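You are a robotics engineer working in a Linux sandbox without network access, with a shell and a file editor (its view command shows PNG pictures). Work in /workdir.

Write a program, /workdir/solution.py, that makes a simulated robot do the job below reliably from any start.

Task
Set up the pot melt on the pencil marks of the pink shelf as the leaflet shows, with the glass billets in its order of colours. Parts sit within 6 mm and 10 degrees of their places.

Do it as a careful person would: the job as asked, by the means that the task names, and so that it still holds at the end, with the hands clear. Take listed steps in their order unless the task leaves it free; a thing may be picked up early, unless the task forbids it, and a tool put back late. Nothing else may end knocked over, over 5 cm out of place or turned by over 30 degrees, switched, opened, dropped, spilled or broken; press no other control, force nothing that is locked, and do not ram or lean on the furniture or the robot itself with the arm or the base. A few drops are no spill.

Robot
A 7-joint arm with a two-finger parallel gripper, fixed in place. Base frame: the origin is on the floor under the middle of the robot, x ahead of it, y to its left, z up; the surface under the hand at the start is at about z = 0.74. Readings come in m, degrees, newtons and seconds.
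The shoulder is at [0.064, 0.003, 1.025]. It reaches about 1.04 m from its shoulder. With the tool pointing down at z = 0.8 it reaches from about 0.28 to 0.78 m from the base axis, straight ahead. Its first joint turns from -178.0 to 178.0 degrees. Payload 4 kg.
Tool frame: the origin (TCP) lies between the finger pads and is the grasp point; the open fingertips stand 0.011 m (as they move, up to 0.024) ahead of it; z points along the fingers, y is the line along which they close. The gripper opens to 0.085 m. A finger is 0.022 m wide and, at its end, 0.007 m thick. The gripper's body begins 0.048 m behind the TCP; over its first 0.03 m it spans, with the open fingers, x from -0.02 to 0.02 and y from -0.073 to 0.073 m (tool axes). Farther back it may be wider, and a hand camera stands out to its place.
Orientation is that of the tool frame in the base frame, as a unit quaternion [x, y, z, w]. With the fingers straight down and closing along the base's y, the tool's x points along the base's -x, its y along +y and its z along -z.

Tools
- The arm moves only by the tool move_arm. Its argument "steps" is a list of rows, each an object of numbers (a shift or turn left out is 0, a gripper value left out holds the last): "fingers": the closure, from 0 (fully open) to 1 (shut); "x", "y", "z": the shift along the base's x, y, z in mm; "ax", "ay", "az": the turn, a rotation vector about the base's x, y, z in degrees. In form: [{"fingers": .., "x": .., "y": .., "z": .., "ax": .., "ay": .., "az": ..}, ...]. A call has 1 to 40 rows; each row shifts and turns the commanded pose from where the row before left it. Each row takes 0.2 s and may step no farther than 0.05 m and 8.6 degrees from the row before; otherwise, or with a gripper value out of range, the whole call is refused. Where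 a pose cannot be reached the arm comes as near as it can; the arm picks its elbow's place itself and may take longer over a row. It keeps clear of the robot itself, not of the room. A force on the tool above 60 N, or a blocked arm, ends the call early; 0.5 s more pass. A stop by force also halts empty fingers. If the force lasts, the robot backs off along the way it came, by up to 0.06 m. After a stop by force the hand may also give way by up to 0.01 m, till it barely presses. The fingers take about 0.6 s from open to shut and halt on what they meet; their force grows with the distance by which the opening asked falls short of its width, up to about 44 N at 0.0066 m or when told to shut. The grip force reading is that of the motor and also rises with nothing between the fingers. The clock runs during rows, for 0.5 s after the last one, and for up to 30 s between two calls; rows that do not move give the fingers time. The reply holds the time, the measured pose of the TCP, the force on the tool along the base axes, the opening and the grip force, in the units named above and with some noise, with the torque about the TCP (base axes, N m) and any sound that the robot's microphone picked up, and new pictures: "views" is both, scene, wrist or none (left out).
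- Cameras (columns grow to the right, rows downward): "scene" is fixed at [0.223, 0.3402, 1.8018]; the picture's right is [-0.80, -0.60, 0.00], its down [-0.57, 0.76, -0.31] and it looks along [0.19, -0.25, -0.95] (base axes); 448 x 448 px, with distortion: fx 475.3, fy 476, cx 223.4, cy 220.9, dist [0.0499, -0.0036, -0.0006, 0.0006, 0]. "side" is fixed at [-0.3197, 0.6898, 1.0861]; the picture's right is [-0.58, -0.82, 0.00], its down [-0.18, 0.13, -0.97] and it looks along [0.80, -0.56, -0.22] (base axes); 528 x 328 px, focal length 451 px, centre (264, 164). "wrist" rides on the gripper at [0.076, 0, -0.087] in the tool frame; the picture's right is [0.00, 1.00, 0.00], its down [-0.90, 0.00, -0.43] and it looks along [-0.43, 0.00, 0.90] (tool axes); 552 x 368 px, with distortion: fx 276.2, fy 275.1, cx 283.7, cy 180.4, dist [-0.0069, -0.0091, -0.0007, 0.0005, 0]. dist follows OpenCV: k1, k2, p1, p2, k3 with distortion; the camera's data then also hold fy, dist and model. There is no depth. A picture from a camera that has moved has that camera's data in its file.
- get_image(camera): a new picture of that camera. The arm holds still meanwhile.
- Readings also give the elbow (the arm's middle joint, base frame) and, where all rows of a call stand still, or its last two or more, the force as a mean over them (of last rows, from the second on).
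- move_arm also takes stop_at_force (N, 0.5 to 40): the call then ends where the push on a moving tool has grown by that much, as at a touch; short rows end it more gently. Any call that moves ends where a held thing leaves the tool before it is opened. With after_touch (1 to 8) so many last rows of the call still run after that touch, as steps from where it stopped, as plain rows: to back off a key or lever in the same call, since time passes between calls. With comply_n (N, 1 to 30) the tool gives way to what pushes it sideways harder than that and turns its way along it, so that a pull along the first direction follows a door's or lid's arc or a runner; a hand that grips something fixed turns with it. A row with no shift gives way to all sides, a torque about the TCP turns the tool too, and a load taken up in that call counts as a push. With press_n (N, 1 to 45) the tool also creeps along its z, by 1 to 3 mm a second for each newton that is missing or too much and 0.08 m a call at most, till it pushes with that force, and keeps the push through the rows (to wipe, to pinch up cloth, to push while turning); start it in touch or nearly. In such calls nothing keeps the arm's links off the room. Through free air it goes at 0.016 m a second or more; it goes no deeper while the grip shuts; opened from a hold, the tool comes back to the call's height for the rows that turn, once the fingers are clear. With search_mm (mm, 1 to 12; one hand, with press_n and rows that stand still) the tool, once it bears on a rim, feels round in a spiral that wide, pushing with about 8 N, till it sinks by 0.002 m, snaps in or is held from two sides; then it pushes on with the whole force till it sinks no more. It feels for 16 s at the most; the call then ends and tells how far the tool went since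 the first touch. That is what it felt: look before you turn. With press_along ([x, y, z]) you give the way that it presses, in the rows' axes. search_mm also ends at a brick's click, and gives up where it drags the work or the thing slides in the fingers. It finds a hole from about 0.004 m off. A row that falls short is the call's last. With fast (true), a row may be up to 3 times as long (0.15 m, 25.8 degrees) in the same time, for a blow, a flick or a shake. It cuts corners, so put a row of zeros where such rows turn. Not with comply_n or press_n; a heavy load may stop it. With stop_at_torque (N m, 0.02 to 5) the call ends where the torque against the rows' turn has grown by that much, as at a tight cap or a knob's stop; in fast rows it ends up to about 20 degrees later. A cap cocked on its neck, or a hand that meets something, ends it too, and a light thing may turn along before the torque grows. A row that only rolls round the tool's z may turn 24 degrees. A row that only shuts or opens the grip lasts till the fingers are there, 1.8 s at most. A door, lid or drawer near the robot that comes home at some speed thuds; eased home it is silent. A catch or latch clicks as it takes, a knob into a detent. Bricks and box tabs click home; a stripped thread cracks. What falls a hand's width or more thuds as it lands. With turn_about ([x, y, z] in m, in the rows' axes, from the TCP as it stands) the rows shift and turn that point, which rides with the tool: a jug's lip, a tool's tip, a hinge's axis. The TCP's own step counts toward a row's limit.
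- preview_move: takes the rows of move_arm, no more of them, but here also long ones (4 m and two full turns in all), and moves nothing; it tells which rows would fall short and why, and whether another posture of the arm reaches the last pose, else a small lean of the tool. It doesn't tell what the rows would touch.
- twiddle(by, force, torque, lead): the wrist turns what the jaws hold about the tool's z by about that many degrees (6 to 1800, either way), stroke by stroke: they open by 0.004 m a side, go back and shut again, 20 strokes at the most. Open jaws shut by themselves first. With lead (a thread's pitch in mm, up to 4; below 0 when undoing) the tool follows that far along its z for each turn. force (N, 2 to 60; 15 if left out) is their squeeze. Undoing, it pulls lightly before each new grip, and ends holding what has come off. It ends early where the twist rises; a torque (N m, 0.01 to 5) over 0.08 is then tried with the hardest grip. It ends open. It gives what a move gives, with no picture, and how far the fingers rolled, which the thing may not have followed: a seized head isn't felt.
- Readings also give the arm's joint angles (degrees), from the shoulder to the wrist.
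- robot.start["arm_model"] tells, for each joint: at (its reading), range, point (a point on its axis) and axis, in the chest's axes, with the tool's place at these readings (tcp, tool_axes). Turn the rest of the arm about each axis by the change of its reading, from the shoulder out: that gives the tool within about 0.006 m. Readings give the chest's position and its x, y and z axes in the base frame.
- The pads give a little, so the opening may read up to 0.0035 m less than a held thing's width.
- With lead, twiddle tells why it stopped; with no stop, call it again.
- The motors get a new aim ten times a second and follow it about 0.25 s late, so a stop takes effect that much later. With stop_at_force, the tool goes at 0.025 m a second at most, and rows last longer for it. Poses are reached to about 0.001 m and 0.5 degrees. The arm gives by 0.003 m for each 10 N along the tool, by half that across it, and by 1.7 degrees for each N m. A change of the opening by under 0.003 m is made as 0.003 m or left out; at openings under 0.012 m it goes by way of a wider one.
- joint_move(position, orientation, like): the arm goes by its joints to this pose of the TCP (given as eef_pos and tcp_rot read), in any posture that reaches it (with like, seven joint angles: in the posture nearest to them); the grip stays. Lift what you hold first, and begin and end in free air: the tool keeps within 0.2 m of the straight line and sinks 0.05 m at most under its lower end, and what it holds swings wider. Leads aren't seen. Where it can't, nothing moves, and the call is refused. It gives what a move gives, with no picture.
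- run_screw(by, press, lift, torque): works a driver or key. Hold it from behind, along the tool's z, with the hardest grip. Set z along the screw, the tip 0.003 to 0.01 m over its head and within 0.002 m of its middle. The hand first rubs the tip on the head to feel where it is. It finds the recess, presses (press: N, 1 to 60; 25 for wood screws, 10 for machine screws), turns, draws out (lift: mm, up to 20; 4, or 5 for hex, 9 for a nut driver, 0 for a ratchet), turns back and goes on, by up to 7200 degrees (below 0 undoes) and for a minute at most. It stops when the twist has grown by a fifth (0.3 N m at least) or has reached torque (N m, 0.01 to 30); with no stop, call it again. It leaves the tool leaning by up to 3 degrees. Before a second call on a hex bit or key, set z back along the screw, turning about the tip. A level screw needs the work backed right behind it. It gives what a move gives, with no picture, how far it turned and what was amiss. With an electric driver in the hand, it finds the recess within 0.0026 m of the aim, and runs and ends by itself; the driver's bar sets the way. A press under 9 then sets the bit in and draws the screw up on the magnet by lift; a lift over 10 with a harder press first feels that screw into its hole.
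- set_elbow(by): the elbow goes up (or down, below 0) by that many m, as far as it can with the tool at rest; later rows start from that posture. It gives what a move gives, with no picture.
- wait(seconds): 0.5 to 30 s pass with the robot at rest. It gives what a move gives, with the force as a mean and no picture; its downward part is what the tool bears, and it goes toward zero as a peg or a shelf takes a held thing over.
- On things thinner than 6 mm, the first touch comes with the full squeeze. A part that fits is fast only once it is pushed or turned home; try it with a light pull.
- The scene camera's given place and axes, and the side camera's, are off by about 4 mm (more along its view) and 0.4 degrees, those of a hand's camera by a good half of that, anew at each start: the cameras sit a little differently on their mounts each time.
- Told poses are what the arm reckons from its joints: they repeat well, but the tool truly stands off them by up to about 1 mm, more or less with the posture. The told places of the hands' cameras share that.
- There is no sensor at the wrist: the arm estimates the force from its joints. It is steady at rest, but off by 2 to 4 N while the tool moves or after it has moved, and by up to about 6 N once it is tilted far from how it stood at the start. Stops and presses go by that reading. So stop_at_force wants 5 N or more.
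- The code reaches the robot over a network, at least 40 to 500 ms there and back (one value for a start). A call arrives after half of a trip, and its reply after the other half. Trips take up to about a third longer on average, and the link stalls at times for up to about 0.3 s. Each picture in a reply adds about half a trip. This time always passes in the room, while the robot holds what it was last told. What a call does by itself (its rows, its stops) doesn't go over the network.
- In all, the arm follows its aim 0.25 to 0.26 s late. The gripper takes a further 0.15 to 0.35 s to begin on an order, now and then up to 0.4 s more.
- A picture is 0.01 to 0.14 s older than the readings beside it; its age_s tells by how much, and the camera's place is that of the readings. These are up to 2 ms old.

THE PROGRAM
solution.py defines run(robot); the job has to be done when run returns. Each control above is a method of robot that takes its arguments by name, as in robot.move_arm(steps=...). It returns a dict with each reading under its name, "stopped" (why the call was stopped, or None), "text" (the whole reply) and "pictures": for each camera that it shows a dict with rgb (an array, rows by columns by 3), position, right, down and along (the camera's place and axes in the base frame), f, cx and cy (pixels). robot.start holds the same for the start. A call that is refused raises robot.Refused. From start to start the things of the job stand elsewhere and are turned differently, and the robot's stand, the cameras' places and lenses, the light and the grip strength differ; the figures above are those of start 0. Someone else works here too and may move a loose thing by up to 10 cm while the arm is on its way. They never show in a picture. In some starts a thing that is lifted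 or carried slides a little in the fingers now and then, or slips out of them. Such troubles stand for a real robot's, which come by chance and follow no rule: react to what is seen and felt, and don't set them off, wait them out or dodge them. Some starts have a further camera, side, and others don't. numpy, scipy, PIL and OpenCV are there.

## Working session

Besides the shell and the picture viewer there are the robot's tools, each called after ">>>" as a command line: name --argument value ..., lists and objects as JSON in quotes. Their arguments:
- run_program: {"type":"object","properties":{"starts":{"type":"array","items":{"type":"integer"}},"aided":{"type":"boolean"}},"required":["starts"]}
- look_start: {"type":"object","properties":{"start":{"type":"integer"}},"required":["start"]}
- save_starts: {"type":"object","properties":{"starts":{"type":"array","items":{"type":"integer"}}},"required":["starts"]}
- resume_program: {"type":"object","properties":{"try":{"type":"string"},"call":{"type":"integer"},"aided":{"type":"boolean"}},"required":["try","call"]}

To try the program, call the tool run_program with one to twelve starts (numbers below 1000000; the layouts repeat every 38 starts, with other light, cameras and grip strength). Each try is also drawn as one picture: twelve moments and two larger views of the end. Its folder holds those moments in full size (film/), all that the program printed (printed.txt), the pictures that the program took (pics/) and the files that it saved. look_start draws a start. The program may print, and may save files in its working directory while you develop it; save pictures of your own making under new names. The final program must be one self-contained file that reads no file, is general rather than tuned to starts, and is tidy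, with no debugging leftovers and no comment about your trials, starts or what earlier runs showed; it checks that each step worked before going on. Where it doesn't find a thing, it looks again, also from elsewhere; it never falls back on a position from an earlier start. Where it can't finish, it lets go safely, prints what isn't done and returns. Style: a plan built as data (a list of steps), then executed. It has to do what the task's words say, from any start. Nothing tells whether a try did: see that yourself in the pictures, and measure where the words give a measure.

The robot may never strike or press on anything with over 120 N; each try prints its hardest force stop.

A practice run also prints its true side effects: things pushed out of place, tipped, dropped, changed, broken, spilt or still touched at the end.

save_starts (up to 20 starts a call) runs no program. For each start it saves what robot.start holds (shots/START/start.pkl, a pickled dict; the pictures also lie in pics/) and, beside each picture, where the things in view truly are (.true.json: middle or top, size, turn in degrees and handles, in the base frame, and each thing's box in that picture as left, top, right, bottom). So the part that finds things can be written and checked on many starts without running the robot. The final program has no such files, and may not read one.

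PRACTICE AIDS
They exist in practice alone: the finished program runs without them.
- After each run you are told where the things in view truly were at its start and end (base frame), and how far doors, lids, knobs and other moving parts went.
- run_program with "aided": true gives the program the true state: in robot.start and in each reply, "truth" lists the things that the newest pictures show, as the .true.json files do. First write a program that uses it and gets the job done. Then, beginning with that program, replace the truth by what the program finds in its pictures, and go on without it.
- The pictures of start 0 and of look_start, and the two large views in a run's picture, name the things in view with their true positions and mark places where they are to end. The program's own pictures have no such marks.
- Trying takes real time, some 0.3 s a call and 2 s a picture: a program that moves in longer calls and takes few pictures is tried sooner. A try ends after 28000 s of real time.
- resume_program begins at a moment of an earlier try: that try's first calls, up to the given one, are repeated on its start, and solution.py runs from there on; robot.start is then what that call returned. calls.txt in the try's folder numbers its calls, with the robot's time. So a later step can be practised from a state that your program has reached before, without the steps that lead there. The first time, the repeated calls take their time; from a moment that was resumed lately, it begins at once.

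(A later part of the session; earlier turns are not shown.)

```bash
cd /workdir; cat src/d_job.py
```

```text
# ---------------------------------------------------------------- the job

HIGH_Z = 1.12             # for the TCP: clear of the leaflet
CARRY_Z = 0.805           # for the lowest point of the hand and its load: clear of loose parts
ACCEPT, KEEP, ASKEW = 0.003, 0.0045, 7 * DEG   # how far a part may seem off: when just set, later, in its turn
SPARE_ROUNDS = 30
NUDGES = [np.zeros(3)] * 2 + list(circle(5) * 0.0012) + list(-circle(5) * 0.0025)


@dataclass
class Load:
    thing: Thing
    grip: Grip
    hold: np.ndarray          # the thing's pose in the tool frame
    origin: np.ndarray        # where it was taken from


class Job:
    def __init__(self, robot):
        self.arm, self.scene = Arm(robot), Scene()
        self.mount = np.eye(4)
        self.shelf = self.load = None
        self.right = None     # the direction in which the leaflet's left-to-right runs on the shelf
        self.spots = []       # where the parts stood at first
        self.plan = []

    # ---- moving

    def travel(self, goal, gap=None):
        """Go to a pose by the lowest route that keeps the hand and its load clear of everything."""
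        arm, load = self.arm, self.load
        points = np.vstack([hand_points(round(opening, 3)) for opening in {arm.gap, gap or arm.gap}])
        if load:
            points = np.vstack([points, apply(load.hold, surface(load.thing.shape))])
        things = self.scene.others(load and load.thing)
        ends = [apply(pose, points) for pose in (arm.pose, goal)]
        start_room, goal_room = (room(end, things) for end in ends)
        floor = CARRY_Z + max(pose[2, 3] - end[:, 2].min() for pose, end in zip((arm.pose, goal), ends))
        heights = floor + np.array([0, 0.03, 0.06, 0.09, 0.13, 0.2, 0.3]) if self.scene.all(LEAFLET) else [HIGH_Z]
        for height, radius in itertools.product(heights, (1, 0.55, 0.42)) if goal_room > 0.002 else ():
            poses = arm.route(goal, height, radius)
            if all(room(apply(pose, points), things) > min(start_room, goal_room) - 0.001 for pose in poses):
                return arm.follow(poses, gap)
        raise Setback("there is no clear way for the hand")

    def rise(self, height):
        """Go straight up, and inward only after that, where the reach needs it."""
        pose = self.arm.pose
        self.arm.follow([self.arm.within_reach(moved(pose, UP * z)) for z in np.linspace(0, height, 5)[1:]])

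    def above(self, point, height, roll=0):
        bearing, radius = self.arm.polar(frame(point))[:2]
        return self.arm.within_reach(self.arm.from_polar(bearing, radius, height, roll=roll * DEG))

    # ---- looking

    def view(self):
        return View(self.arm.picture(), self.arm.pose, self.arm.gap, self.mount)

    def views_from(self, poses):
        """Pictures from those of the poses that the hand can get to."""
        views = []
        for pose in poses:
            if room(apply(pose, hand_points(FULL_GAP)), self.scene.things) >= 0.015:
                self.travel(pose)
                views.append(self.view())
        return views

    def update(self, views, watched=None):
        """Follow the loose things in the views, and search them for what is missing."""
        scene, resting = self.scene, [step.part for step in self.plan] + [self.load and self.load.thing]
        for thing in list(scene.things):
            if thing.shape not in PARTS:
                scene.confirm(views, thing)
            elif thing is watched:
                scene.track(views, thing, share=0.2)
            elif thing not in resting:
                scene.track(views, thing)
        scene.discover(views)

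    def survey_poses(self, far, near, lean=20):
        """Poses high over the table, at so many degrees to either side of the shelf."""
        middle = self.arm.polar(self.shelf.pose)[0]
        return ([self.arm.from_polar(middle + a * DEG, 0.6, HIGH_Z, lean * DEG) for a in far]
                + [self.arm.from_polar(middle + a * DEG, 0.42, HIGH_Z) for a in near])

    def find_shelf(self):
        """Find the shelf, and use it to correct the camera's mount; returns the views taken."""
        arm, scene, views = self.arm, self.scene, []
        start = arm.polar(arm.pose)[0]
        for swing in (0, 35, -35, -70, 70, 105, -105, -17, 17, 52, -52):
            if not scene.all(SHELF):
                views += self.views_from([arm.from_polar(start + swing * DEG, 0.55, HIGH_Z, 15 * DEG)])
                scene.table = table_tint(views)
                scene.discover(views[-1:], [[SHELF]])
        if not scene.all(SHELF):
            raise Setback("the shelf is not in sight")
        self.shelf = scene.all(SHELF)[0]
        views = self.views_from(self.survey_poses((40, 0, -40), (-28, 28)))
        scene.table = table_tint(views)
        views += self.views_from([self.above(self.shelf.pose[:3, 3], 0.93, roll) for roll in (-100, 0, 100)])
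        self.mount, support = calibrate(views, self.shelf)
        if support < 0.6:
            scene.lose(self.shelf)
            raise Setback("the shelf's marks are not where they should be")
        return views

    def find_missing(self):
        """Look where missing things were last seen, then over the whole table."""
        scene = self.scene
        rounds = [[self.above(lost.pose[:3, 3], height, roll) for height, roll in ((0.97, -50), (1.03, 50))]
                  for lost in scene.lost[::-1] if scene.all(LEAFLET)]
        rounds += [self.survey_poses(*swings) for swings in (
            ((20, -20), (0,)), ((10, -10), (), 33), ((-60,), (-50,)), ((60,), (50,)), ((90,), (80,)), ((-90,), (-80,)))]
        for poses in rounds:
            if scene.missing():
                self.update(self.views_from(poses))

    def read_leaflet(self):
        """The billets' colours from left to right, read from close by."""
        for leaflet in self.scene.all(LEAFLET):
            bearing, radius, height = self.arm.polar(frame(apply(leaflet.pose, np.array(PLAN_VIEW))))[:3]
            for roll, back in ((135, 0.13), (-135, 0.15), (90, 0.18)):
                tool = self.arm.from_polar(bearing, radius, height, 25 * DEG, 0, roll * DEG)
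                for view in self.views_from([self.arm.within_reach(moved(tool, -back * tool[:3, 2]))]):
                    pose, support = fit([view], leaflet, self.scene.others(leaflet), reach=8)
                    colours = support > 0.6 and read_colours(view, Thing(LEAFLET, pose))
                    if colours:
                        leaflet.pose, self.right = pose, pose[:3, 0]
                        return colours
            self.scene.lose(leaflet)
        raise Setback("the leaflet could not be read")

    def inspect(self):
        """Look the set-up over from two sides, and follow the parts that are no longer as they were set."""
        scene = self.scene
        views = self.views_from([self.above(self.shelf.pose[:3, 3], 1.0, roll) for roll in (-70, 70)])
        for thing in [step.part for step in self.plan if step.part in scene.things]:
            if fit(views, thing, scene.others(thing), STILL, 2)[1] < 0.55:
                scene.track(views, thing, share=0.2)
        self.update(views)
        self.pending()
        for lost, step in itertools.product(scene.lost, self.plan):   # it may have dropped into a place
            if lost in scene.lost and step.shape.size == lost.shape.size and step.is_open():
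                thing = Thing(lost.shape, self.goal(step))
                if np.hypot(*(thing.pose - lost.pose)[:2, 3]) < 0.012:
                    thing.pose, support = fit(views, thing, scene.things, FLAT if not step.socket else 4 * STILL)
                    if support > (0.72 if thing.shape.wall else 0.6):   # an empty ring shows many of the liner's edges
                        scene.add(thing)

    # ---- the plan

    def goal(self, step):
        """The pose in which a step's part belongs."""
        shelf = self.shelf.pose
        if shelf[:3, 0] @ self.right < 0:
            shelf = shelf @ frame(axes=turn(UP * np.pi))
        self.right = shelf[:3, 0]
        pose = shelf @ frame(step.place + UP * (SHELF.half[2] + step.shape.half[2]))
        if step.socket:
            pose_of_socket = self.goal(step.socket)
            actual = min((step.socket.part.pose @ s for s in symmetries(step.socket.shape)),
                         key=lambda p: apart(p, pose_of_socket)[1])
            pose = actual @ np.linalg.inv(pose_of_socket) @ pose
        return pose

    def pending(self):
        """Match the steps with the things that are in their places; returns the first that has none."""
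        for step in self.plan:
            before, step.part = step.part, None
            for thing in self.scene.all(step.shape) if step.is_open() else ():
                off, angle = misfit(step.shape, thing.pose, self.goal(step))
                if off < (KEEP if thing is before or step.socket else ACCEPT) and angle < ASKEW:
                    step.part = thing
        return next((step for step in self.plan if not step.part), None)

    def in_the_way(self, shape, pose, level):
        """The parts with their middles over a level that would keep a shape from being lifted off a pose."""
        column = np.vstack([apply(pose, surface(shape)) + UP * z for z in np.arange(0, 0.1, 0.012)])
        return [thing for thing in self.scene.things if thing.shape in PARTS and thing.pose[2, 3] > level
                and clearance(column, [thing]) < 0.0045]

    def burden(self, thing):
        return self.in_the_way(thing.shape, thing.pose, thing.pose[2, 3] + 0.003)

    def perform(self, step):
        """Set a part in the step's place, or clear away one thing that prevents it."""
        goal, placed = self.goal(step), [other.part for other in self.plan]
        spare = sorted((t for t in self.scene.all(step.shape) if t not in placed), key=lambda t: apart(t.pose, goal)[0])
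        if not spare:
            raise Setback(f"no {step.shape.name} is in sight")
        socket = step.socket and step.socket.part
        blockers = [t for t in self.in_the_way(step.shape, goal, goal[2, 3] - step.shape.half[2])
                    if t not in (spare[0], socket)]
        if blockers:
            return self.put_aside(blockers)
        if not any(self.transfer(t, partial(self.goal, step), socket) for t in spare if not self.burden(t)):
            points = apply(spare[0].pose, surface(step.shape))
            near = [t for t in self.scene.things if t.shape in PARTS and clearance(points, [t]) < 0.04]
            self.put_aside(sorted(near, key=lambda t: (t in placed, t is not spare[0], -t.pose[2, 3])))

    def free_places(self, thing):
        """Poses for a thing on free spots of the table: upright, and else as it lies but turned."""
        shape, others = thing.shape, self.scene.others(thing)
        spots = sorted(self.spots, key=lambda spot: apart(spot, self.shelf.pose)[0])
        for lying in (False, True) if abs(thing.pose[2, 2]) < 0.5 else (False,):
            poses = [frame((*spot[:2, 3], TABLE_Z), turn(UP * a * DEG) @ (thing.pose if lying else spot)[:3, :3])
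                     for spot in spots for a in ((90, 45) if lying else (0,))]
            poses = [moved(pose, UP * half_height(shape, pose)) for pose in poses]
            yield from [pose for pose in poses if clearance(apply(pose, surface(shape)), others) > 0.013][:6]

    def put_aside(self, things):
        """Move the first of the things that can be moved, or what lies on it, to a free spot of the table."""
        for thing in things:
            while self.burden(thing):
                thing = self.burden(thing)[0]
            if any(self.transfer(thing, pose.copy) for pose in self.free_places(thing)):
                return
        raise Setback(f"the {things[0].shape.name} cannot be taken")

    # ---- handling a part

    def transfer(self, thing, goal, socket=None):
        """Take a thing to the pose that goal() gives; False if no grip will do for that."""
        choice = choose_grip(self.arm, thing, goal(), self.scene.others(thing))
        if choice:
            grip, symmetry = choice
            self.pick(thing, grip)
            self.set_down(lambda: goal() @ symmetry, socket)
            self.let_go()
            self.update([self.view()], watched=thing)
            if thing not in self.scene.things:
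                raise Setback(f"the {thing.shape.name} did not stay where it was set down")
        return bool(choice)

    def pick(self, thing, grip):
        arm, shape, relation = self.arm, thing.shape, np.linalg.inv(thing.pose) @ grip.tool
        over = UP * (shape.grip_depth + 0.008)
        back = arm.within_reach(moved(grip.tool, -0.12 * grip.tool[:3, 2]))
        if hand_room(back, grip.gap, self.scene.things) < 0.012:
            back = arm.within_reach(moved(grip.tool, UP * 0.12))
        for close in (False, True):
            self.travel(moved(thing.pose @ relation, over) if close else back, grip.gap)
            self.update([self.view()], watched=thing)
            tool = thing.pose @ relation
            if thing not in self.scene.things or hand_room(tool, grip.gap, self.scene.others(thing)) < 0.001:
                raise Setback(f"the {shape.name} or a thing next to it is not where it was")
        arm.settle(moved(tool, over))
        if not arm.feel(tool, 0.005):
            raise Setback(f"the fingers met something on their way to the {shape.name}")
        arm.grip(0)
        if not -min(grip.width / 2, 0.004) < arm.gap - grip.width < 0.003 + shape.grip_depth * grip.skew:
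            arm.grip(grip.gap)
            self.scene.lose(thing)
            raise Setback(f"the fingers did not close on the {shape.name}")
        hold = np.linalg.inv(arm.pose) @ tool @ grip.hold
        self.load = Load(thing, grip, moved(hold, (0, grip.hold[1, 3] - hold[1, 3], 0)), thing.pose)
        self.rise(0.065)

    def set_down(self, goal, socket=None):
        """Lower the load till it rests at the pose that goal() gives; where it catches, try again."""
        arm, load, scene = self.arm, self.load, self.scene
        entry = 0.0 if not socket else WELL_DEPTH if socket.shape.wells else socket.shape.size[2]

        def tool(height):
            return moved(goal() @ np.linalg.inv(load.hold), UP * height)

        def height():
            return arm.pose[2, 3] - tool(0)[2, 3]

        self.travel(tool(entry + 0.035))
        for nudge in NUDGES if socket else NUDGES[:2]:
            view = self.view()
            load.hold = fit_held(view, load.thing.shape, load.hold, scene.others(load.thing))
            load.thing.pose = arm.pose @ load.hold
            self.update([view], watched=socket)
            if self.shelf not in scene.things or socket not in scene.things + [None]:
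                raise Setback(f"the place for the {load.thing.shape.name} has shifted")
            aim = nudge + self.parallax(view, socket)
            if apart(arm.pose, tool(0))[1] > 6 * DEG:
                self.travel(tool(entry + 0.035))
            arm.settle(moved(tool(max(height(), entry + 0.006)), aim))
            if height() < entry + 0.012 or arm.feel(moved(tool(entry + 0.006), aim), 0.005):
                arm.settle(moved(tool(entry + 0.006), aim))
                for _ in range(2):
                    if height() > 0.002 and self.holding():
                        arm.feel(moved(tool(-0.012), aim), 0.002)
            if not self.holding():
                raise Setback(f"the {load.thing.shape.name} slipped out")
            if height() < 0.012:
                load.thing.pose = moved(arm.pose @ load.hold, -UP * height())
                return
            if nudge.any() and height() > entry + 0.006:   # it does not sit in the fingers as it seems to
                break
            self.rise(0.012)
        raise Setback(f"the {load.thing.shape.name} would not go into its place")

    def parallax(self, view, socket):
        """How far a ring lies off its fitted place when its distance is judged by its size, as the load's is."""
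        if socket and socket.shape.wall:
            pose, _ = fit([view], socket, self.scene.others(socket), LEVEL, 2)
            return (pose - socket.pose)[:3, 3] * (1, 1, 0)
        return np.zeros(3)

    def holding(self):
        return self.load is not None and self.arm.gap > 0.0015

    def let_go(self):
        load, self.load = self.load, None
        if load:
            self.arm.grip(load.grip.width + RELEASE)
        self.rise(0.1)

    def recover(self):
        """After a setback: put back what is held, and take the hand up and away."""
        load = self.load
        if self.holding():
            try:
                self.rise(0.03)
                self.set_down(load.origin.copy)
            except Setback:
                if self.holding():
                    self.arm.feel(moved(self.arm.pose, UP * (TABLE_Z - self.arm.pose[2, 3])), 0.003)
        if load:
            load.thing.pose = self.arm.pose @ load.hold
            self.scene.lose(load.thing)
        self.let_go()

    # ---- the whole

    def straighten(self):
        """Go up and take the elbow-up posture."""
        arm = self.arm
        bearing, _, _, _, _, roll = arm.polar(arm.pose)
        self.travel(arm.from_polar(bearing, 0.42, HIGH_Z, roll=roll))
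        arm.unwind(arm.from_polar(bearing, 0.42, HIGH_Z))

    def prepare(self):
        """Make sure that the shelf, the parts and the plan are known."""
        if self.shelf not in self.scene.things:
            self.update(self.find_shelf())
            if self.plan:
                self.inspect()
        self.find_missing()
        if not self.plan:
            self.plan = build_plan(self.read_leaflet())
            self.spots = [thing.pose for thing in self.scene.things if thing.shape in PARTS]

    def execute(self):
        """Work through the plan; returns the labels of the steps that are not done."""
        troubled, last_trouble, repeats = True, None, 0
        for _ in range(sum(shape.count for shape in PARTS) + SPARE_ROUNDS):
            try:
                if troubled:
                    self.straighten()
                    if any(step.part for step in self.plan):
                        self.inspect()
                troubled = False
                self.prepare()
                if not self.pending():
                    self.inspect()
                    if not self.pending():
                        break
                    continue
                self.perform(self.pending())
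                last_trouble = None
            except Setback as trouble:
                print("Setback:", trouble)
                repeats = repeats + 1 if str(trouble) == last_trouble else 1
                troubled, last_trouble = True, str(trouble)
                with contextlib.suppress(Setback):
                    self.recover()
                if repeats == 4:
                    break
        self.pending()
        return [step.label for step in self.plan if not step.part] if self.plan else ["all steps"]


def run(robot):
    undone = Job(robot).execute()
    print("Not done: " + "; ".join(undone) if undone else "The pot melt is set up.")
```

```bash
cd /workdir; cat src/b_fit.py; cat src/b_scene.py
```

```text
# ---------------------------------------------------------------- fitting shapes to pictures

class View:
    """A picture from the wrist camera; mount corrects the camera's told pose."""

    def __init__(self, picture, tool, gap, mount):
        axes = np.stack([picture[key] for key in ("right", "down", "along")], 1)
        self.told = frame(picture["position"], Rotation.from_matrix(axes).as_matrix())
        self.pose = self.told @ mount
        self.focal = np.array([picture["f"], picture.get("fy", picture["f"])])
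        self.centre = np.array([picture["cx"], picture["cy"]])
        self.dist = np.array(picture.get("dist", np.zeros(5)), float)
        self.image = cv2.GaussianBlur(picture["rgb"].astype(np.float32), (0, 0), 0.7)
        self.size = np.array(self.image.shape[1::-1])
        self.grain = np.median(np.linalg.norm(self.image[:, 1:] - self.image[:, :-1], axis=2)) / np.sqrt(3)
        self.tool, self.gap = tool, gap
        hand = np.zeros(self.image.shape[:2], np.uint8)
        for low, high in finger_boxes(gap):
            self.paint(hand, apply(tool, box_surface(low, high, 1.0)))
        for side in (1, -1):
            self.paint(hand, apply(tool, link_corners(gap) * (1, side, 1)))
        self.hand = cv2.dilate(hand, np.ones((5, 5), np.uint8))

    @property
    def eye(self):
        return self.pose[:3, 3]

    def through_lens(self, slopes):
        x, y = slopes[..., 0], slopes[..., 1]
        k1, k2, p1, p2, k3 = self.dist
        r2 = np.minimum(x * x + y * y, 2)
        radial = 1 + r2 * (k1 + r2 * (k2 + r2 * k3))
        return np.stack([x * radial + 2 * p1 * x * y + p2 * (r2 + 2 * x * x),
                         y * radial + 2 * p2 * x * y + p1 * (r2 + 2 * y * y)], -1) * self.focal + self.centre

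    def project(self, points):
        p = local(self.pose, points)
        return self.through_lens(np.clip(p[..., :2] / np.maximum(p[..., 2:], 1e-3), -2, 2))

    def scale(self, point):
        """Pixels for each m at a point."""
        return self.focal[0] / max(local(self.pose, point)[2], 0.05)

    def on_level(self, pixels, height):
        """Where the rays through the pixels come down to a height."""
        slopes = (pixels - self.centre) / self.focal
        for _ in range(3):
            slopes = slopes + (pixels - self.through_lens(slopes)) / self.focal
        rays = np.c_[slopes, np.ones(len(slopes))] @ self.pose[:3, :3].T
        return self.eye + rays * ((height - self.eye[2]) / np.minimum(rays[:, 2], -0.05))[:, None]

    def inside(self, pixels, border=0):
        return np.all((pixels >= border) & (pixels <= self.size - 1 - border), axis=-1)

    def lookup(self, mask, pixels):
        index = np.clip(np.rint(pixels).astype(int), 0, self.size - 1)
        return mask[index[..., 1], index[..., 0]]

    def sample(self, pixels):
        """Colours at an array (rows, columns, 2) of pixel positions."""
        return cv2.remap(self.image, pixels.astype(np.float32), None, cv2.INTER_CUBIC,
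                         borderMode=cv2.BORDER_REPLICATE)

    def paint(self, mask, points):
        """Fill the outline of the points into a mask."""
        cv2.fillConvexPoly(mask, cv2.convexHull(np.rint(self.project(points)).astype(np.int32)), 1)

    def visible(self, points, things, held=False):
        """Which points lie in the picture and are hidden neither by the things nor by the hand."""
        pixels = self.project(points)
        clear = self.inside(pixels, 3)
        covered = self.lookup(self.hand, pixels) > 0
        if held:   # between the pads, only what lies in front of the point hides it
            eye, p = local(self.tool, self.eye), local(self.tool, points)
            covered &= np.any([crosses_box(eye, p, np.subtract(low, 0.0015), np.add(high, 0.0015))
                               for low, high in finger_boxes(self.gap)], 0) \
                | (np.abs(p[:, 1]) > self.gap / 2 + 0.004)
        clear &= ~covered
        for thing in things:
            clear[clear] = ~hides(thing, self.eye, points[clear])
        return clear


def crosses_box(eye, points, low, high):
    rays = points - eye
    rays[np.abs(rays) < 1e-9] = 1e-9
    a, b = (low - eye) / rays, (high - eye) / rays
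    return np.maximum(np.minimum(a, b).max(axis=1), 0) < np.minimum(np.maximum(a, b).min(axis=1), 1)


def hides(thing, eye, points, skin=2e-4):
    """Whether the thing lies between the eye and each of the points."""
    shape, eye, points = thing.shape, local(thing.pose, eye), local(thing.pose, points)
    half = shape.half - skin
    if not shape.wall:
        return crosses_box(eye, points, -half, half)
    rays = points - eye
    ends = (np.array([[-half[2]], [half[2]]]) - eye[2]) / np.where(np.abs(rays[:, 2]) < 1e-9, 1e-9, rays[:, 2])
    first, last = np.maximum(ends.min(axis=0), 0), np.minimum(ends.max(axis=0), 1)
    nearest = np.clip(-rays[:, :2] @ eye[:2] / np.maximum((rays[:, :2] ** 2).sum(axis=1), 1e-12), first, last)
    radii = [np.linalg.norm(eye[:2] + rays[:, :2] * t[:, None], axis=1) for t in (nearest, first, last)]
    return (first < last) & (radii[0] < half[0]) & (np.maximum(*radii[1:]) > half[0] - shape.wall + 2 * skin)


def segment(a, b, spacing, inset):
    """Points and directions along a line, kept away from its ends."""
    a, b = np.array(a, float), np.array(b, float)
    length = np.linalg.norm(b - a)
    steps = np.linspace(inset, length - inset, max(int(length / spacing), 2))[:, None]
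    return np.hstack([a + steps * (b - a) / length, np.tile((b - a) / length, (len(steps), 1))])


def rectangle(centre, half, spacing, inset=0.003):
    corners = [np.add(centre, (x * half[0], y * half[1], 0)) for x, y in ((-1, -1), (1, -1), (1, 1), (-1, 1))]
    return np.vstack([segment(a, b, spacing, inset) for a, b in zip(corners, corners[1:] + corners[:1])])


def hoop(radius, height, count):
    points = circle(count)
    return np.hstack([points * radius + UP * height, np.cross(UP, points)])


def box_edges(half, spacing, inset):
    edges = [rectangle(UP * z, half, spacing, inset) for z in (half[2], -half[2])]
    return np.vstack(edges + [segment(half * (x, y, -1), half * (x, y, 1), spacing, min(inset, half[2] / 2))
                              for x in (-1, 1) for y in (-1, 1)])


@lru_cache(None)
def contours(shape):
    """Points on a shape's edges and on its drawn lines: rows of position, direction, is-line."""
    half, lines = shape.half, np.zeros((0, 6))
    if shape is SHELF:
        edges = rectangle(UP * half[2], half, 0.012, 0.008)
        lines = np.vstack([hoop(MARK_RADIUS, half[2], 60)] + [
            rectangle((x, y, half[2]), (MARK_WIDTH / 2,) * 2, 0.006, 0.005) for x, y in MARKS])
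    elif shape is LEAFLET:
        edges = np.vstack([rectangle(UP * half[2], half, 0.008, 0.008),
                           rectangle(PLAN_VIEW, SHELF.half * PLAN_SCALE, 0.004)])
    elif shape.wall:
        edges = np.vstack([hoop(half[0] - inward, z, 72) for inward in (0, shape.wall) for z in (half[2], -half[2])])
    else:
        edges = np.vstack([box_edges(half, 0.003 if max(half) < 0.03 else 0.0045, 0.003)] + [
            rectangle((x, 0, half[2]), (WELL_WIDTH / 2,) * 2, 0.005) for x in shape.wells])
    return np.hstack([np.vstack([edges, lines]), (np.arange(len(edges) + len(lines)) >= len(edges))[:, None]])


@dataclass
class Match:
    """Model points and the edges that the picture shows next to them."""
    points: np.ndarray
    slope: np.ndarray         # pixels across the edge for each m that the point moves
    offset: np.ndarray        # pixels from the point to the edge
    weight: np.ndarray        # 0 where there is no edge
    share: float              # how much of the shape's outline is in sight
    votes: np.ndarray = None  # how much each point counts toward the support

    def rows(self, pivot):
        """Pixels across the edges for shifts along and turns about the pivot's axes."""
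        arms = np.cross(self.points - pivot[:3, 3], self.slope)
        return np.hstack([self.slope @ pivot[:3, :3], arms @ pivot[:3, :3]])

    @property
    def support(self):
        on_edge = (self.weight > 0) * np.exp(-(self.offset / 1.2) ** 4)
        return np.average(on_edge, weights=self.votes) if len(on_edge) else 0.0


def match(view, thing, others, reach, held=False):
    """Look up to reach pixels to either side of each visible model point for its edge."""
    model = contours(thing.shape)
    points, along = apply(thing.pose, model[:, :3]), model[:, 3:6] @ thing.pose[:3, :3].T
    facing = ~hides(thing, view.eye, points)
    keep = facing & view.visible(points, others, held)
    if not keep.any():
        return Match(np.zeros((0, 3)), np.zeros((0, 3)), np.zeros(0), np.zeros(0), 0.0)
    points, along, is_line = points[keep], along[keep], model[keep, 6] > 0
    pixels = view.project(points)
    motion = np.stack([(view.project(points + 1e-4 * axis) - pixels) / 1e-4 for axis in np.eye(3)], -1)
    tangent = unit(np.einsum("nij,nj->ni", motion, along))
    normal = tangent[:, ::-1] * (1, -1)
    steps = np.arange(-2 * reach - 5, 2 * reach + 6) / 2
    line = pixels[:, None] + steps[None, :, None] * normal[:, None]
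    profile = sum(view.sample(line + side * tangent[:, None]) for side in (-1.2, 0, 1.2)) / 3
    level = profile.mean(axis=2)
    rise = np.linalg.norm(profile[:, 5:-3] - profile[:, 3:-5], axis=2) / np.sqrt(3)
    dip = (np.minimum(level[:, 8:], level[:, :-8]) + (level[:, 8:] + level[:, :-8]) / 2) / 2 - level[:, 4:-4]
    strength = (np.where(is_line[:, None], dip / 2, rise) - view.grain) / (level[:, 4:-4] + 25)
    left, mid, right = strength[:, :-2], strength[:, 1:-1], strength[:, 2:]
    steps = steps[5:-5]
    peaks = (mid >= left) & (mid > right) & (mid > 0.009)
    merit = peaks * np.minimum(mid, 0.08) * np.exp(-(steps / reach) ** 2 * 1.5)
    best = merit.argmax(axis=1)
    a, b, c = (values[np.arange(len(best)), best] for values in (left, mid, right))
    offset = steps[best] + np.clip((a - c) / np.minimum(a - 2 * b + c, -1e-9), -1, 1) / 4
    weight = (merit.max(axis=1) > 0) * np.clip(b / 0.06, 0, 1)
    votes = None
    if thing.shape is BAR or held and not thing.shape.wall:   # only its few short edges show a shift along it
        short = np.abs(along @ (view.tool[:3, 1] if held else thing.pose[:3, 0])) > 0.7
        votes = np.where(short, 1 / max(short.sum(), 4), 1 / max((~short).sum(), 1))
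    return Match(points, np.einsum("ni,nij->nj", normal, motion), offset, weight, keep.sum() / facing.sum(), votes)


def solve(matches, rows, spread, so_far, width):
    """One robust least-squares step, with a prior of that spread about the first guess."""
    offset = np.concatenate([m.offset for m in matches])
    weight = np.concatenate([m.weight for m in matches])
    scaled, step = np.vstack(rows) * spread, np.zeros(len(spread))
    pull = so_far / np.maximum(spread, 1e-12)
    for _ in range(4):
        w = weight / (1 + ((offset - scaled @ step) / width) ** 2) ** 2
        step = np.linalg.solve((scaled.T * w) @ scaled + np.eye(len(spread)), (scaled.T * w) @ offset - pull)
    return step * spread


def nudged(pose, pivot, step):
    return pivot @ frame(step[:3], turn(step[3:])) @ np.linalg.inv(pivot) @ pose


# How far a pose may be off: shifts along and turns about three axes.
STILL = np.array([0.0005, 0.0005, 0, 0, 0, 0.005])
FLAT = np.array([0.005, 0.005, 0, 0, 0, 0.2])
FREE = np.array([0.01, 0.01, 0.005, 0.15, 0.15, 0.3])
LEVEL = np.array([0.002, 0.002, 0.002, 0, 0, 0])
HELD_BOX = np.array([0.0003, 0.0003, 0.001, 0.015, 0.01, 0.01])
HELD_RING = np.array([0.002, 0.0007, 0.006, 0.04, 0.1, 0.04])


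def fit(views, thing, others, spread=FLAT, reach=4, pivot=None):
    """The pose near the thing's that fits the pictures best, and the share of its edges that they show.

    With a pivot the thing is held, and the spread counts along and about the pivot's axes.
    """
    fitted, so_far, held = Thing(thing.shape, thing.pose), np.zeros(6), pivot is not None
    for span in (reach, reach, max(reach // 2, 2), 2, 2):
        found = [match(view, fitted, others, span, held) for view in views]
        centre = pivot if held else frame(fitted.pose[:3, 3])
        step = solve(found, [m.rows(centre) for m in found], spread, so_far, span / 2)
        fitted.pose, so_far = nudged(fitted.pose, centre, step), so_far + step
    found = [match(view, fitted, others, 2, held) for view in views]
    return fitted.pose, np.average([m.support for m in found], weights=[m.share + 1e-6 for m in found])


def best_fit(views, shape, guesses, others, spread=FLAT, reach=4, pivot=None):
    """The best of the fits from several guesses; the first guess is the likeliest."""
    fits = [fit(views, Thing(shape, guess), others, spread, reach, pivot) for guess in guesses]
    return fits[np.argmax([support - 0.1 * (n > 0) for n, (_, support) in enumerate(fits)])]


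def fit_resting(views, thing, others):
    """Fit a thing as it stands; a large one may also turn out to lean on its neighbour."""
    shape = thing.shape
    shifts = (0, 0.005, -0.005, 0.01, -0.01) if shape is BAR else (0,)
    pose, support = best_fit(views, shape, [thing.pose @ frame((0, y, 0)) for y in shifts], others)
    if support < 0.55 and shape in LARGE and clearance(apply(pose, surface(shape)) + UP * 0.003, others) < 0:
        leaning, better = fit(views, Thing(shape, pose), others, FREE, 6)
        if better > max(support + 0.15, 0.6):
            return leaning, better
    return pose, support


def fit_held(view, shape, hold, others):
    """The pose of a held shape in the tool frame; it may have slid along the fingers."""
    pinch = view.tool @ frame((0, 0, tip_reach(view.gap) - shape.grip_depth / 2))
    spread = HELD_RING if shape.wall else HELD_BOX
    guesses = [view.tool @ moved(hold, (0, 0, slide)) for slide in np.arange(0, shape.grip_depth, 0.003)]
    pose, support = best_fit([view], shape, guesses, others, spread, 4, pinch)
    return np.linalg.inv(view.tool) @ pose if support > 0.4 else hold


def calibrate(views, shelf):
    """Fit the hand camera's mount and the shelf's pose to views of the shelf from several places."""
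    mount, so_far = np.eye(4), np.zeros(12)
    spread = np.r_[4 * FLAT, 0.004, 0.004, 0.007, [0.01] * 3]
    shelf.pose[2, 3] = TABLE_Z + SHELF.half[2]
    for span in (9, 9, 5, 3, 2, 2):
        found = [match(view, shelf, [], span) for view in views]
        centre = frame(shelf.pose[:3, 3])
        rows = [np.hstack([m.rows(centre), -m.rows(view.pose)]) for m, view in zip(found, views)]
        step = solve(found, rows, spread, so_far, span / 2)
        shelf.pose, so_far = nudged(shelf.pose, centre, step[:6]), so_far + step
        mount = mount @ frame(step[6:9], turn(step[9:]))
        for view in views:
            view.pose = view.told @ mount
    return mount, np.average([m.support for m in found], weights=[m.share + 1e-6 for m in found])


def read_colours(view, leaflet):
    """The billets' colours from left to right in the leaflet's picture from above, or None."""
    paper = [(-1.3 * PLAN_SCALE * SHELF.half[0], 0, 0)]
    spots = np.array([(x * PLAN_SCALE, 0, 0) for x in CRUCIBLE.wells] + paper) + PLAN_VIEW
    pixels = view.project(apply(leaflet.pose, spots))
    seen = view.lookup(tints(view), pixels)
    errors = np.linalg.norm((seen[:-1] - seen[-1])[:, None] - list(INK_TINTS.values()), axis=2)
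    wells, inks = linear_sum_assignment(errors)
    return [list(INK_TINTS)[ink] for ink in inks] if errors[wells, inks].max() < 0.4 else None


class Scene:
    """The things on the table, kept up to date from the pictures."""

    def __init__(self):
        self.things = []
        self.lost = []        # the things that have gone missing, as they were last seen
        self.table = None     # its tint

    def all(self, shape):
        return [thing for thing in self.things if thing.shape is shape]

    def others(self, thing):
        return [other for other in self.things if other is not thing]

    def missing(self):
        return [shape for shape in (SHELF, LEAFLET, *PARTS) if len(self.all(shape)) < shape.count]

    def add(self, thing):
        self.things.append(thing)
        self.lost = [lost for lost in self.lost if lost.shape in self.missing()]

    def lose(self, thing):
        self.things.remove(thing)
        self.lost.append(thing)

    def track(self, views, thing, share=0.5):
        """Refit a thing of which the views should show that share; it is lost if they do not bear it out."""
        others = self.others(thing)
        views = [view for view in views if match(view, thing, others, 2).share > share]
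        if views:
            pose, support = fit_resting(views, thing, others)
            if support < 0.5:
                self.lose(thing)
            else:
                thing.pose = pose

    def confirm(self, views, thing):
        """Lose the shelf or the leaflet if the views no longer show it where it was."""
        pose, size = thing.pose, thing.shape.half[0]
        self.track(views, thing, 0.4)
        off, angle = apart(pose, thing.pose)
        thing.pose = pose
        if views and all(off + angle * size > size / 35 + 2 / view.scale(pose[:3, 3]) for view in views):
            self.lose(thing)

    def in_the_open(self, view, thing):
        """Whether most of a thing lies in a part of the picture that nothing else accounts for."""
        pixels = view.project(apply(thing.pose, surface(thing.shape)))
        taken = covered(view, self.things) | (reach_of(view.hand > 0) < 9)
        share = np.mean(view.inside(pixels) & ~view.lookup(taken, pixels))
        return share > (0.2 if thing.shape is LEAFLET else 0.7)

    def discover(self, views, groups=([SHELF], [LEAFLET], LARGE, SMALL)):
        """Search the views for what is missing, the large things first."""
        for group in groups:
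            shapes = [shape for shape in group if shape in self.missing()]
            for view in views if shapes else ():
                view.masks = colour_masks(view, self.table)
            for value, thing in search(views, shapes, self.things) if shapes else ():
                points = apply(thing.pose, surface(thing.shape))
                if value > 0.15 and thing.shape in self.missing() and clearance(points, self.things) > -0.005 \
                        and all(apart(thing.pose, t.pose)[0] > 0.012 for t in self.things if t.shape is not SHELF) \
                        and any(self.in_the_open(view, thing) for view in views):
                    self.add(thing)
            if SHELF in self.missing():
                break
```

```bash
cd /workdir; cat src/b_find.py; cat dev/tail.py; cat dev/t20.py; cat dev/judge.py; cat dev/summ.sh
```

```text
# ---------------------------------------------------------------- finding things by their colours

def tints(view):
    """How reddish and how yellowish each pixel is."""
    log = np.log(cv2.GaussianBlur(view.image, (0, 0), 0.8) + 4)
    return log[..., :2] - log[..., 1:]


def table_tint(views):
    """The tint of the slate-grey table, which is the bluest of the large surfaces."""
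    values = np.vstack([tints(view)[view.hand == 0] for view in views])
    warmth = values.sum(axis=1)
    return np.median(values[warmth < np.percentile(warmth, 35)], axis=0)


def colour_masks(view, table):
    red, yellow = np.moveaxis(tints(view) - table, -1, 0)
    level = np.log(view.image.mean(axis=2) + 4)
    lit = level > np.median(level[view.hand == 0]) - 0.9
    return {"table": (red + yellow < 0.055) & (red > -0.1),
            "teal": red < -0.2,
            "red": (red > 0.35) & (yellow < 0.38 * red),
            "clay": (red > 0.3) & (yellow > 0.38 * red) & (yellow < 1.3 * red),
            "yellow": (yellow > 0.55) & (yellow > 2.5 * red),
            "tan": (red > 0.06) & (yellow > np.maximum(0.17, 1.15 * red)) & (yellow < 0.48),
            "pink": (red > 0.09) & (red < 0.25) & (yellow < red),
            "white": (red > -0.01) & (red < 0.09) & (red + yellow > 0.055) & (yellow < 0.17) & lit,
            "rim": cv2.morphologyEx(level, cv2.MORPH_TOPHAT, np.ones((9, 9), np.uint8)) > 0.08}


def reach_of(mask):
    """For each pixel, how far it lies outside the mask."""
    return cv2.distanceTransform((~mask).astype(np.uint8), cv2.DIST_L2, 3)


@lru_cache(None)
def pieces(shape):
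    """Convex pieces that make up a shape; of the shelf only the sides, as things may be on its top."""
    corners = box_surface(-shape.half, shape.half, 1.0)
    if shape is SHELF:
        return [corners[corners[:, axis] * side > 0] for axis in (0, 1) for side in (1, -1)]
    if shape is LEAFLET:   # with its foot
        foot = np.array([(x, -0.06, -0.17) for x in (-0.21, 0.21)])
        return [np.vstack([box_surface(-shape.half, shape.half, 0.05), foot])]
    if shape.wall:
        wall = np.stack([circle(24) * (shape.half[0] - inward) + UP * z * shape.half[2]
                         for inward in (0, shape.wall) for z in (1, -1)], 1)
        return [np.vstack([wall[k - 1], wall[k]]) for k in range(len(wall))]
    return [corners]


def covered(view, things):
    """The pixels that the hand or one of the things takes up."""
    mask = np.zeros_like(view.hand)
    for thing in things:
        for piece in pieces(thing.shape):
            points = apply(thing.pose, piece)
            ahead = points[local(view.pose, points)[:, 2] > 0.02]
            if len(ahead):
                view.paint(mask, ahead)
    return (reach_of(mask > 0) < 3) | (view.hand > 0)


@lru_cache(None)
def attitudes(shape):
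    """The ways in which a box rests on a flat top: for each side that it can lie on, its turns."""
    if shape.size[0] == shape.size[1] < shape.size[2]:
        return [[turn(UP * a * DEG) for a in range(0, 90, 15)],
                [turn(UP * a * DEG) @ turn((np.pi / 2, 0, 0)) for a in range(0, 180, 15)]]
    return [[turn(UP * a * DEG) for a in range(0, 180, 6)]]


@lru_cache(None)
def edge_points(shape):
    """Five points on each edge of a box."""
    return box_edges(np.ones(3), 0.39, 0.1)[:, :3] * shape.half


class Evidence:
    """The pixels of a shape's colour in a view that the hand and the known things do not account for."""

    def __init__(self, view, shape, known):
        self.view, self.shape, self.known = view, shape, known
        self.mask = view.masks["rim" if shape.wall else shape.colour] & ~known
        self.depth = reach_of(~self.mask)
        self.shortfall = np.maximum(reach_of(self.mask | known) - 1, 0)
        ground = view.masks["table"] | view.masks["pink"] | known
        self.surplus = self.depth if shape.wall else np.maximum(np.maximum(self.depth - 3, reach_of(ground) - 8), 0)

    def misses(self, axes, centres, slack):
        """For each centre, how far the shape's inside is off its colour and its outline off the
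        patch's border: two arrays of 0 to 1, with NaN for points out of sight."""
        view, shape, middle = self.view, self.shape, centres.mean(axis=0)
        if shape.wall:
            rim, radius = circle(40), shape.half[0] - shape.wall / 2
            inner, *outer = (rim * (radius + d) + UP * shape.half[2] for d in (0, -0.007, 0.007))
            outer = np.vstack(outer)
        else:
            edges, eye, core = edge_points(shape), (view.eye - middle) @ axes, shape.half - 2e-4
            outer = edges[~crosses_box(eye, 2 * edges - eye, -core, core)]
            inner = np.vstack([outer, 0.7 * outer[::2]])
        for points, excess in ((inner, self.shortfall), (outer, self.surplus)):
            pixels = view.project(centres[:, None] + points @ axes.T)
            miss = np.minimum(view.lookup(excess, pixels) / (1.5 + slack * view.scale(middle)), 1)
            yield np.where(view.lookup(self.known, pixels) | ~view.inside(pixels), np.nan, miss)

    def fill(self, pose):
        """1 if what is in sight of the shape at this pose is just a patch of its colour."""
        return 1 - sum(np.nansum(miss) / max(np.isfinite(miss).sum(), 1)
                       for miss in self.misses(pose[:3, :3], pose[None, :3, 3], 0.0))

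    def best(self, turns, centres, slack):
        scores = np.array([1 - sum(np.nan_to_num(miss, nan=0.3).mean(axis=1)
                                   for miss in self.misses(axes, centres, slack)) for axes in turns])
        i, j = np.unravel_index(scores.argmax(), scores.shape)
        return scores[i, j], frame(centres[j], turns[i])

    def guesses(self, shelf):
        """Things of the shape that would account for a patch of the colour."""
        shape, grid = self.shape, np.array([(x, y, 0) for x in (0, -1, 1) for y in (0, -1, 1)])
        length = min(max(shape.size), 0.04 if shape.wall else 0.2)
        places = self.ring_places if shape.wall else self.board_places if shape is LEAFLET else self.box_places
        for turns, centres in places(shelf):
            score, pose = self.best(turns, centres, length / 12) if len(centres) else (0, None)
            if score < 0.25:
                continue
            for size in () if shape is LEAFLET else (1, 1, 0.5, 0.5, 0.25, 0.25, 0.12):
                turns = [turn(UP * a * size * DEG) @ pose[:3, :3] for a in ((0,) if shape.wall else (0, -4, 4))]
                heading = turn(UP * np.arctan2(pose[1, 0], pose[0, 0]))
                steps = (grid * size * (0.0025 if shape.wall else shape.half / 8)) @ heading.T
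                score, pose = self.best(turns, pose[:3, 3] + steps, size * length / 16)
            if score > 0.35:
                yield Thing(shape, pose)
                if shape is SHELF:   # its marks, unlike its outline, do not repeat at a quarter turn
                    yield Thing(shape, pose @ frame(axes=turn(UP * np.pi / 2)))

    def resting(self, pixels, height, shelf):
        """The points seen at the pixels that are so high above the table or the shelf."""
        points = self.view.on_level(pixels, TABLE_Z + height)
        if shelf:
            raised = self.view.on_level(pixels, TABLE_Z + SHELF.size[2] + height)
            on_shelf = np.abs(local(shelf.pose, raised)[:, :2]).max(axis=1) < SHELF.half[0]
            points[on_shelf] = raised[on_shelf]
        reach = np.hypot(points[:, 0], points[:, 1])
        return points[(reach > STAND_RADIUS) & (reach < WORK_RADIUS)]

    def ring_places(self, shelf):
        """The middles of the circles that most of the pixels lie on."""
        shape, pixels, cell = self.shape, np.argwhere(self.mask)[:, ::-1], 0.005
        rim = self.view.on_level(pixels[::1 + len(pixels) // 6000], TABLE_Z + shape.size[2])
        middles = (rim[:, None, :2] + circle(72)[:, :2] * (shape.half[0] - shape.wall / 2)).reshape(-1, 2)
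        ticks = np.arange(-WORK_RADIUS, WORK_RADIUS, cell)
        votes = np.histogram2d(*middles.T, [ticks - cell / 2] * 2)[0]
        votes = cv2.GaussianBlur(votes, (0, 0), 0.7) - cv2.GaussianBlur(votes, (0, 0), 3)
        for _ in range(4):
            i, j = np.unravel_index(votes.argmax(), votes.shape)
            votes[max(i - 6, 0):i + 7, max(j - 6, 0):j + 7] = 0
            middle = self.view.project(np.array([[ticks[i], ticks[j], TABLE_Z + shape.size[2]]]))
            yield [np.eye(3)], self.resting(middle, shape.size[2], shelf) - UP * shape.half[2]

    def box_places(self, shelf):
        """For each patch of about the right width, places well inside it."""
        count, labels = cv2.connectedComponents((self.depth > 2).astype(np.uint8))
        for label in np.flatnonzero(np.bincount(labels.ravel())[1:] > 20) + 1:
            pixels = np.argwhere(labels == label)[:, ::-1]
            width = sorted(self.shape.size)[1] * self.view.scale(self.view.on_level(pixels, TABLE_Z).mean(axis=0))
            depth = self.view.lookup(self.depth, pixels) / width
            on_grid = np.all(pixels % max(int(width / 7), 2) == 0, axis=1)
            pixels = pixels[on_grid & (depth > min(0.6 * depth.max(), 0.4))]
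            for turns in attitudes(self.shape) if 0.3 < depth.max() < 1.7 else ():
                height = half_height(self.shape, frame(axes=turns[0]))
                yield turns, self.resting(pixels[::1 + len(pixels) // 250], height, shelf)

    def board_places(self, _):
        """Each long side of a patch, taken as the leaflet's lower edge with one of its two corners."""
        def outlines(mask):
            return cv2.findContours(mask.astype(np.uint8), cv2.RETR_EXTERNAL, cv2.CHAIN_APPROX_NONE)[0]

        filled = cv2.drawContours(np.zeros_like(self.view.hand), outlines(self.mask), -1, 1, cv2.FILLED)
        for outline in outlines(reach_of(reach_of(filled == 0) > 4) <= 4):
            corners = self.view.on_level(cv2.approxPolyDP(outline, 3, True)[:, 0], TABLE_Z + 0.005)
            for a, b in zip(corners, np.roll(corners, -1, axis=0)):
                if 0.1 < np.linalg.norm(b - a) < 0.6 and np.cross(a - self.view.eye, a - b)[2] > 0:
                    along = unit(b - a)
                    axes = np.stack([along, np.cross(UP, along), UP], 1) @ turn((np.pi / 2 - LEAFLET_LEAN, 0, 0))
                    for corner, side in ((a, 1), (b, -1)):
                        yield [axes], (corner + axes @ (LEAFLET.half * (side, 1, -1)))[None]


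def merit(thing, evidence, others):
    """How well a thing bears out in all the views that should show it; above 0 is well."""
    total = 0.0
    for seen in evidence:
        found = match(seen.view, thing, others, 2)
        if found.share > 0.25:
            total += found.share * (found.support + seen.fill(thing.pose) - 1.4)
    return total


def search(views, shapes, things):
    """Further things of the shapes that the views may show, with their merits, best first."""
    shelf = next((t for t in things if t.shape is SHELF), None)
    known, found = [covered(view, things) for view in views], []
    for shape in shapes:
        evidence = [Evidence(view, shape, hidden) for view, hidden in zip(views, known)]
        spread = 4 * (FLAT + LEVEL if shape is SHELF else FLAT)   # the shelf is sought before the mount is known
        for seen in evidence:
            for thing in seen.guesses(shelf):
                thing.pose, _ = fit([seen.view], thing, things, spread, 4 if shape in PARTS else 8)
                thing.pose, _ = fit_resting(views, thing, things)
                found.append((merit(thing, evidence, things), thing))
    return sorted(found, key=lambda entry: -entry[0])


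# ================= dev harness (not part of the final program)
import pickle, sys, time, traceback
NAMES={'marked melt shelf':SHELF,'steel melt ring':RING,'fibre liner':LINER,'square shelf prop':PROP,'bridge bar':BAR,'four-well crucible':CRUCIBLE,'pot melt leaflet':LEAFLET,**{c+' glass billet':s for c,s in BILLETS.items()}}
_LOG=[]; _J=[None]; _T=[[]]
def _r(x,k=1000): return (np.asarray(x)*k).round(1).tolist()
_F=open('dev.txt','w')
def _p(*a): print(f"[{_J[0].arm.reading['time_s']:.0f}]",*a,file=_F,flush=True)
_print=print
def print(*a,**k):
    if 'file' in k: _print(*a,**k)
    else: _p(*a)
def _true(thing):
    c=[t for t in _T[0] if NAMES.get(t['name']) is thing.shape]
    if not c: return ''
    t=min(c,key=lambda t:np.linalg.norm(t['centre']-thing.pose[:3,3]))
    return f"err {_r(thing.pose[:3,3]-t['centre'])} tilt {t['tilt']}"
def _picture(self):
    r=self.robot.get_image(camera='wrist'); _T[0]=r.get('truth') or []; j=_J[0]
    _LOG.append(dict(tag=sys._getframe(2).f_code.co_name,camera='wrist',pic=r['pictures']['wrist'],truth=_T[0],tool=self.pose,gap=self.gap,t=self.reading['time_s'],mount=j.mount,table=j.scene.table,
        things=[(t.shape.name,t.pose.copy()) for t in j.scene.things],held=j.load and (j.scene.things.index(j.load.thing) if j.load.thing in j.scene.things else None),hold=j.load and j.load.hold))
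    return r['pictures']['wrist']
Arm.picture=_picture
def _wrap(cls,name,before=None,after=None):
    f=getattr(cls,name)
    def g(self,*a,**k):
        st=before(self,*a,**k) if before else None
        r=f(self,*a,**k)
        if after: after(self,st,r,*a,**k)
        return r
    setattr(cls,name,g)
_wrap(Scene,'lose',lambda s,t:_p('  LOST',t.shape.name,_r(t.pose[:3,3]),'pic',len(_LOG)-1,sys._getframe(2).f_code.co_name,_true(t)))
_wrap(Scene,'discover',lambda s,*a:len(s.things),lambda s,n,r,*a:len(s.things)>n and _p('  found',[(t.shape.name,_true(t) or _r(t.pose[:3,3])) for t in s.things[n:]][:14 if n>5 else 0] or len(s.things)-n,'missing',[x.name for x in s.missing()][:4],'pic',len(_LOG)-1))
_wrap(Job,'pick',lambda j,t,g:_p('pick',t.shape.name,'cost',round(g.cost,1),'gap',round(g.gap,3),'lean',np.round(j.arm.polar(g.tool)[3:]/DEG).tolist(),'pic',len(_LOG)),lambda j,s,r,t,g:_p('   gripped',j.arm.gap,_true(Thing(t.shape,j.load.origin))))
_fh=fit_held
def fit_held(v,shape,hold,*a):
    h=_fh(v,shape,hold,*a); _p('   inhand',_r((h-hold)[:3,3]),_r(turn_vector(h@np.linalg.inv(hold)),1/DEG),_true(Thing(shape,v.tool@h)),'pic',len(_LOG)-1); return h
_wrap(Job,'set_down',None,lambda j,s,r,g,so=None:_p('   down',_r((j.arm.pose@j.load.hold-g())[:3,3]),j.arm.reading['contact_force'],j.arm.reading['stopped'] and 'stop'))
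def _res(j,s,r,t,goal,so=None):
    if r:
        d,a=misfit(t.shape,t.pose,goal()); _p('   result',_r((t.pose-goal())[:3,3]),round(a/DEG,1),_true(t))
    else: _p('   no grip for',t.shape.name)
_wrap(Job,'transfer',None,_res)
_wrap(Job,'find_shelf',None,lambda j,s,r:_p('mount',_r(j.mount[:3,3]),_r(turn_vector(j.mount),1/DEG),_true(j.shelf)))
_wrap(Job,'read_leaflet',None,lambda j,s,r:_p(r))
_wrap(Job,'recover',lambda j:j.load and _p('   recover: gap',j.arm.gap,'tool',_r(j.arm.pose[:3,3]),'origin',_r(j.load.origin[:3,3])))
_wrap(Job,'inspect',lambda j:_p('inspect pic',len(_LOG)))
def run(robot):
    job=_J[0]=Job(robot); t0=time.process_time()
    try: r=job.execute(); print('RESULT undone',r); _print('RESULT undone',r)
    except Exception: traceback.print_exc(file=_F); _print('CRASH')
    finally:
        pickle.dump(_LOG,open('log.pkl','wb')); print('cpu',round(time.process_time()-t0),'pics',len(_LOG))
# feasibility of grips over all layouts from saved truths
import json,pickle,glob,sys,time,numpy as np
sys.path.insert(0,'/workdir/dev')
from lib import *
exec(open('/workdir/src/d_job.py').read())
class R: pass
for s in range(int(sys.argv[1]),38,2):
    T={}
    for f in glob.glob(f'/workdir/shots/{s}/pics/*.true.json'):
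        d=json.load(open(f)); d=d if isinstance(d,list) else d.get('things',d)
        for t in d: T[(t['name'],tuple(t['centre']))]=t
    th=true_things(T.values()); r=R(); r.start=pickle.load(open(f'/workdir/shots/{s}/start.pkl','rb'))
    j=Job(r); j.scene.things=th
    if not j.scene.all(SHELF): print(s,'no shelf'); continue
    j.shelf=j.scene.all(SHELF)[0]; j.right=(j.scene.all(LEAFLET) or [j.shelf])[0].pose[:3,0]
    j.plan=build_plan(['teal','white','red','yellow']); out=[]; t0=time.time()
    for st in j.plan:
        placed=[o.part for o in j.plan]
        if st.socket and not st.socket.part: continue
        g=j.goal(st)
        sp=sorted((t for t in j.scene.all(st.shape) if t not in placed),key=lambda t:apart(t.pose,g)[0])
        if not sp:
            t=Thing(st.shape,g); th.append(t); st.part=t; out.append('-'); continue
        assert not j.burden(sp[0]) and not [t for t in j.in_the_way(st.shape,g,g[2,3]-st.shape.half[2]) if t is not (st.socket and st.socket.part)]
        c=choose_grip(j.arm,sp[0],g,j.scene.others(sp[0]))
        out.append('NONE' if not c else f'{c[0].cost:.0f}'+('s' if c[0].skew else '')+('' if c[0].gap-c[0].width>0.017 else '/n'))
        sp[0].pose=g; st.part=sp[0]
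    print(s,out,round(time.time()-t0))
"""judge from the last aided picture truth in log.pkl (or pasted lists)"""
from lib import *
def judge(items):
    g=lambda n:[t for t in items if t[0]==n]
    sh=g('marked melt shelf')[0]; R=turn(UP*sh[2]*DEG)
    loc=lambda t:(np.array(t[1])-sh[1])@R*1000
    worst=(0,''); wa=(0,'')
    def chk(t,places,z,sym,base=0):
        nonlocal worst,wa
        p=loc(t); d=min(np.hypot(p[0]-x,p[1]-y) for x,y in places); d=np.hypot(d,p[2]-z)
        worst=max(worst,(d,t[0]))
        if sym: a=abs((t[2]-sh[2]-base+sym/2)%sym-sym/2); wa=max(wa,(a,t[0]))
    for t in g('steel melt ring'): chk(t,[(0,0)],19.5,0)
    for t in g('fibre liner'): chk(t,[(0,0)],26,0)
    for t in g('square shelf prop'): chk(t,np.array(MARKS)*1000,32,90)
    for t in g('bridge bar'): chk(t,[(60,0),(-60,0)],63,180)
    for t in g('four-well crucible'): chk(t,[(0,0)],84,180)
    s=np.sign(loc(g('yellow glass billet')[0])[0]) if g('yellow glass billet') else 1
    for c,x in zip(('teal','white','red','yellow'),(-42,-14,14,42)):
        for t in g(c+' glass billet'): chk(t,[(s*x,0)],100,90)
    return f"n={len([t for t in items if t[0] in NAMES])} worst {worst[0]:.1f} mm ({worst[1]}) {wa[0]:.0f} deg ({wa[1]})"
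if __name__=='__main__':
    for run in sorted(glob.glob(f'/workdir/runs/{sys.argv[1]}*')):
        try:
            L=load(os.path.basename(run)); tr=max((e['truth'] for e in L[-2:]),key=len)
            print(run[-6:],judge([(t['name'],t['centre'],t['yaw']) for t in tr]))
        except Exception as x: print(run[-6:],'?',repr(x))
#!/bin/bash
for d in /workdir/runs/$1*; do echo "== $(basename $d)"; grep -E 'Setback|LOST|found \[|no grip|recover|Error|RESULT|cpu' $d/dev.txt | cut -c1-190; done
```

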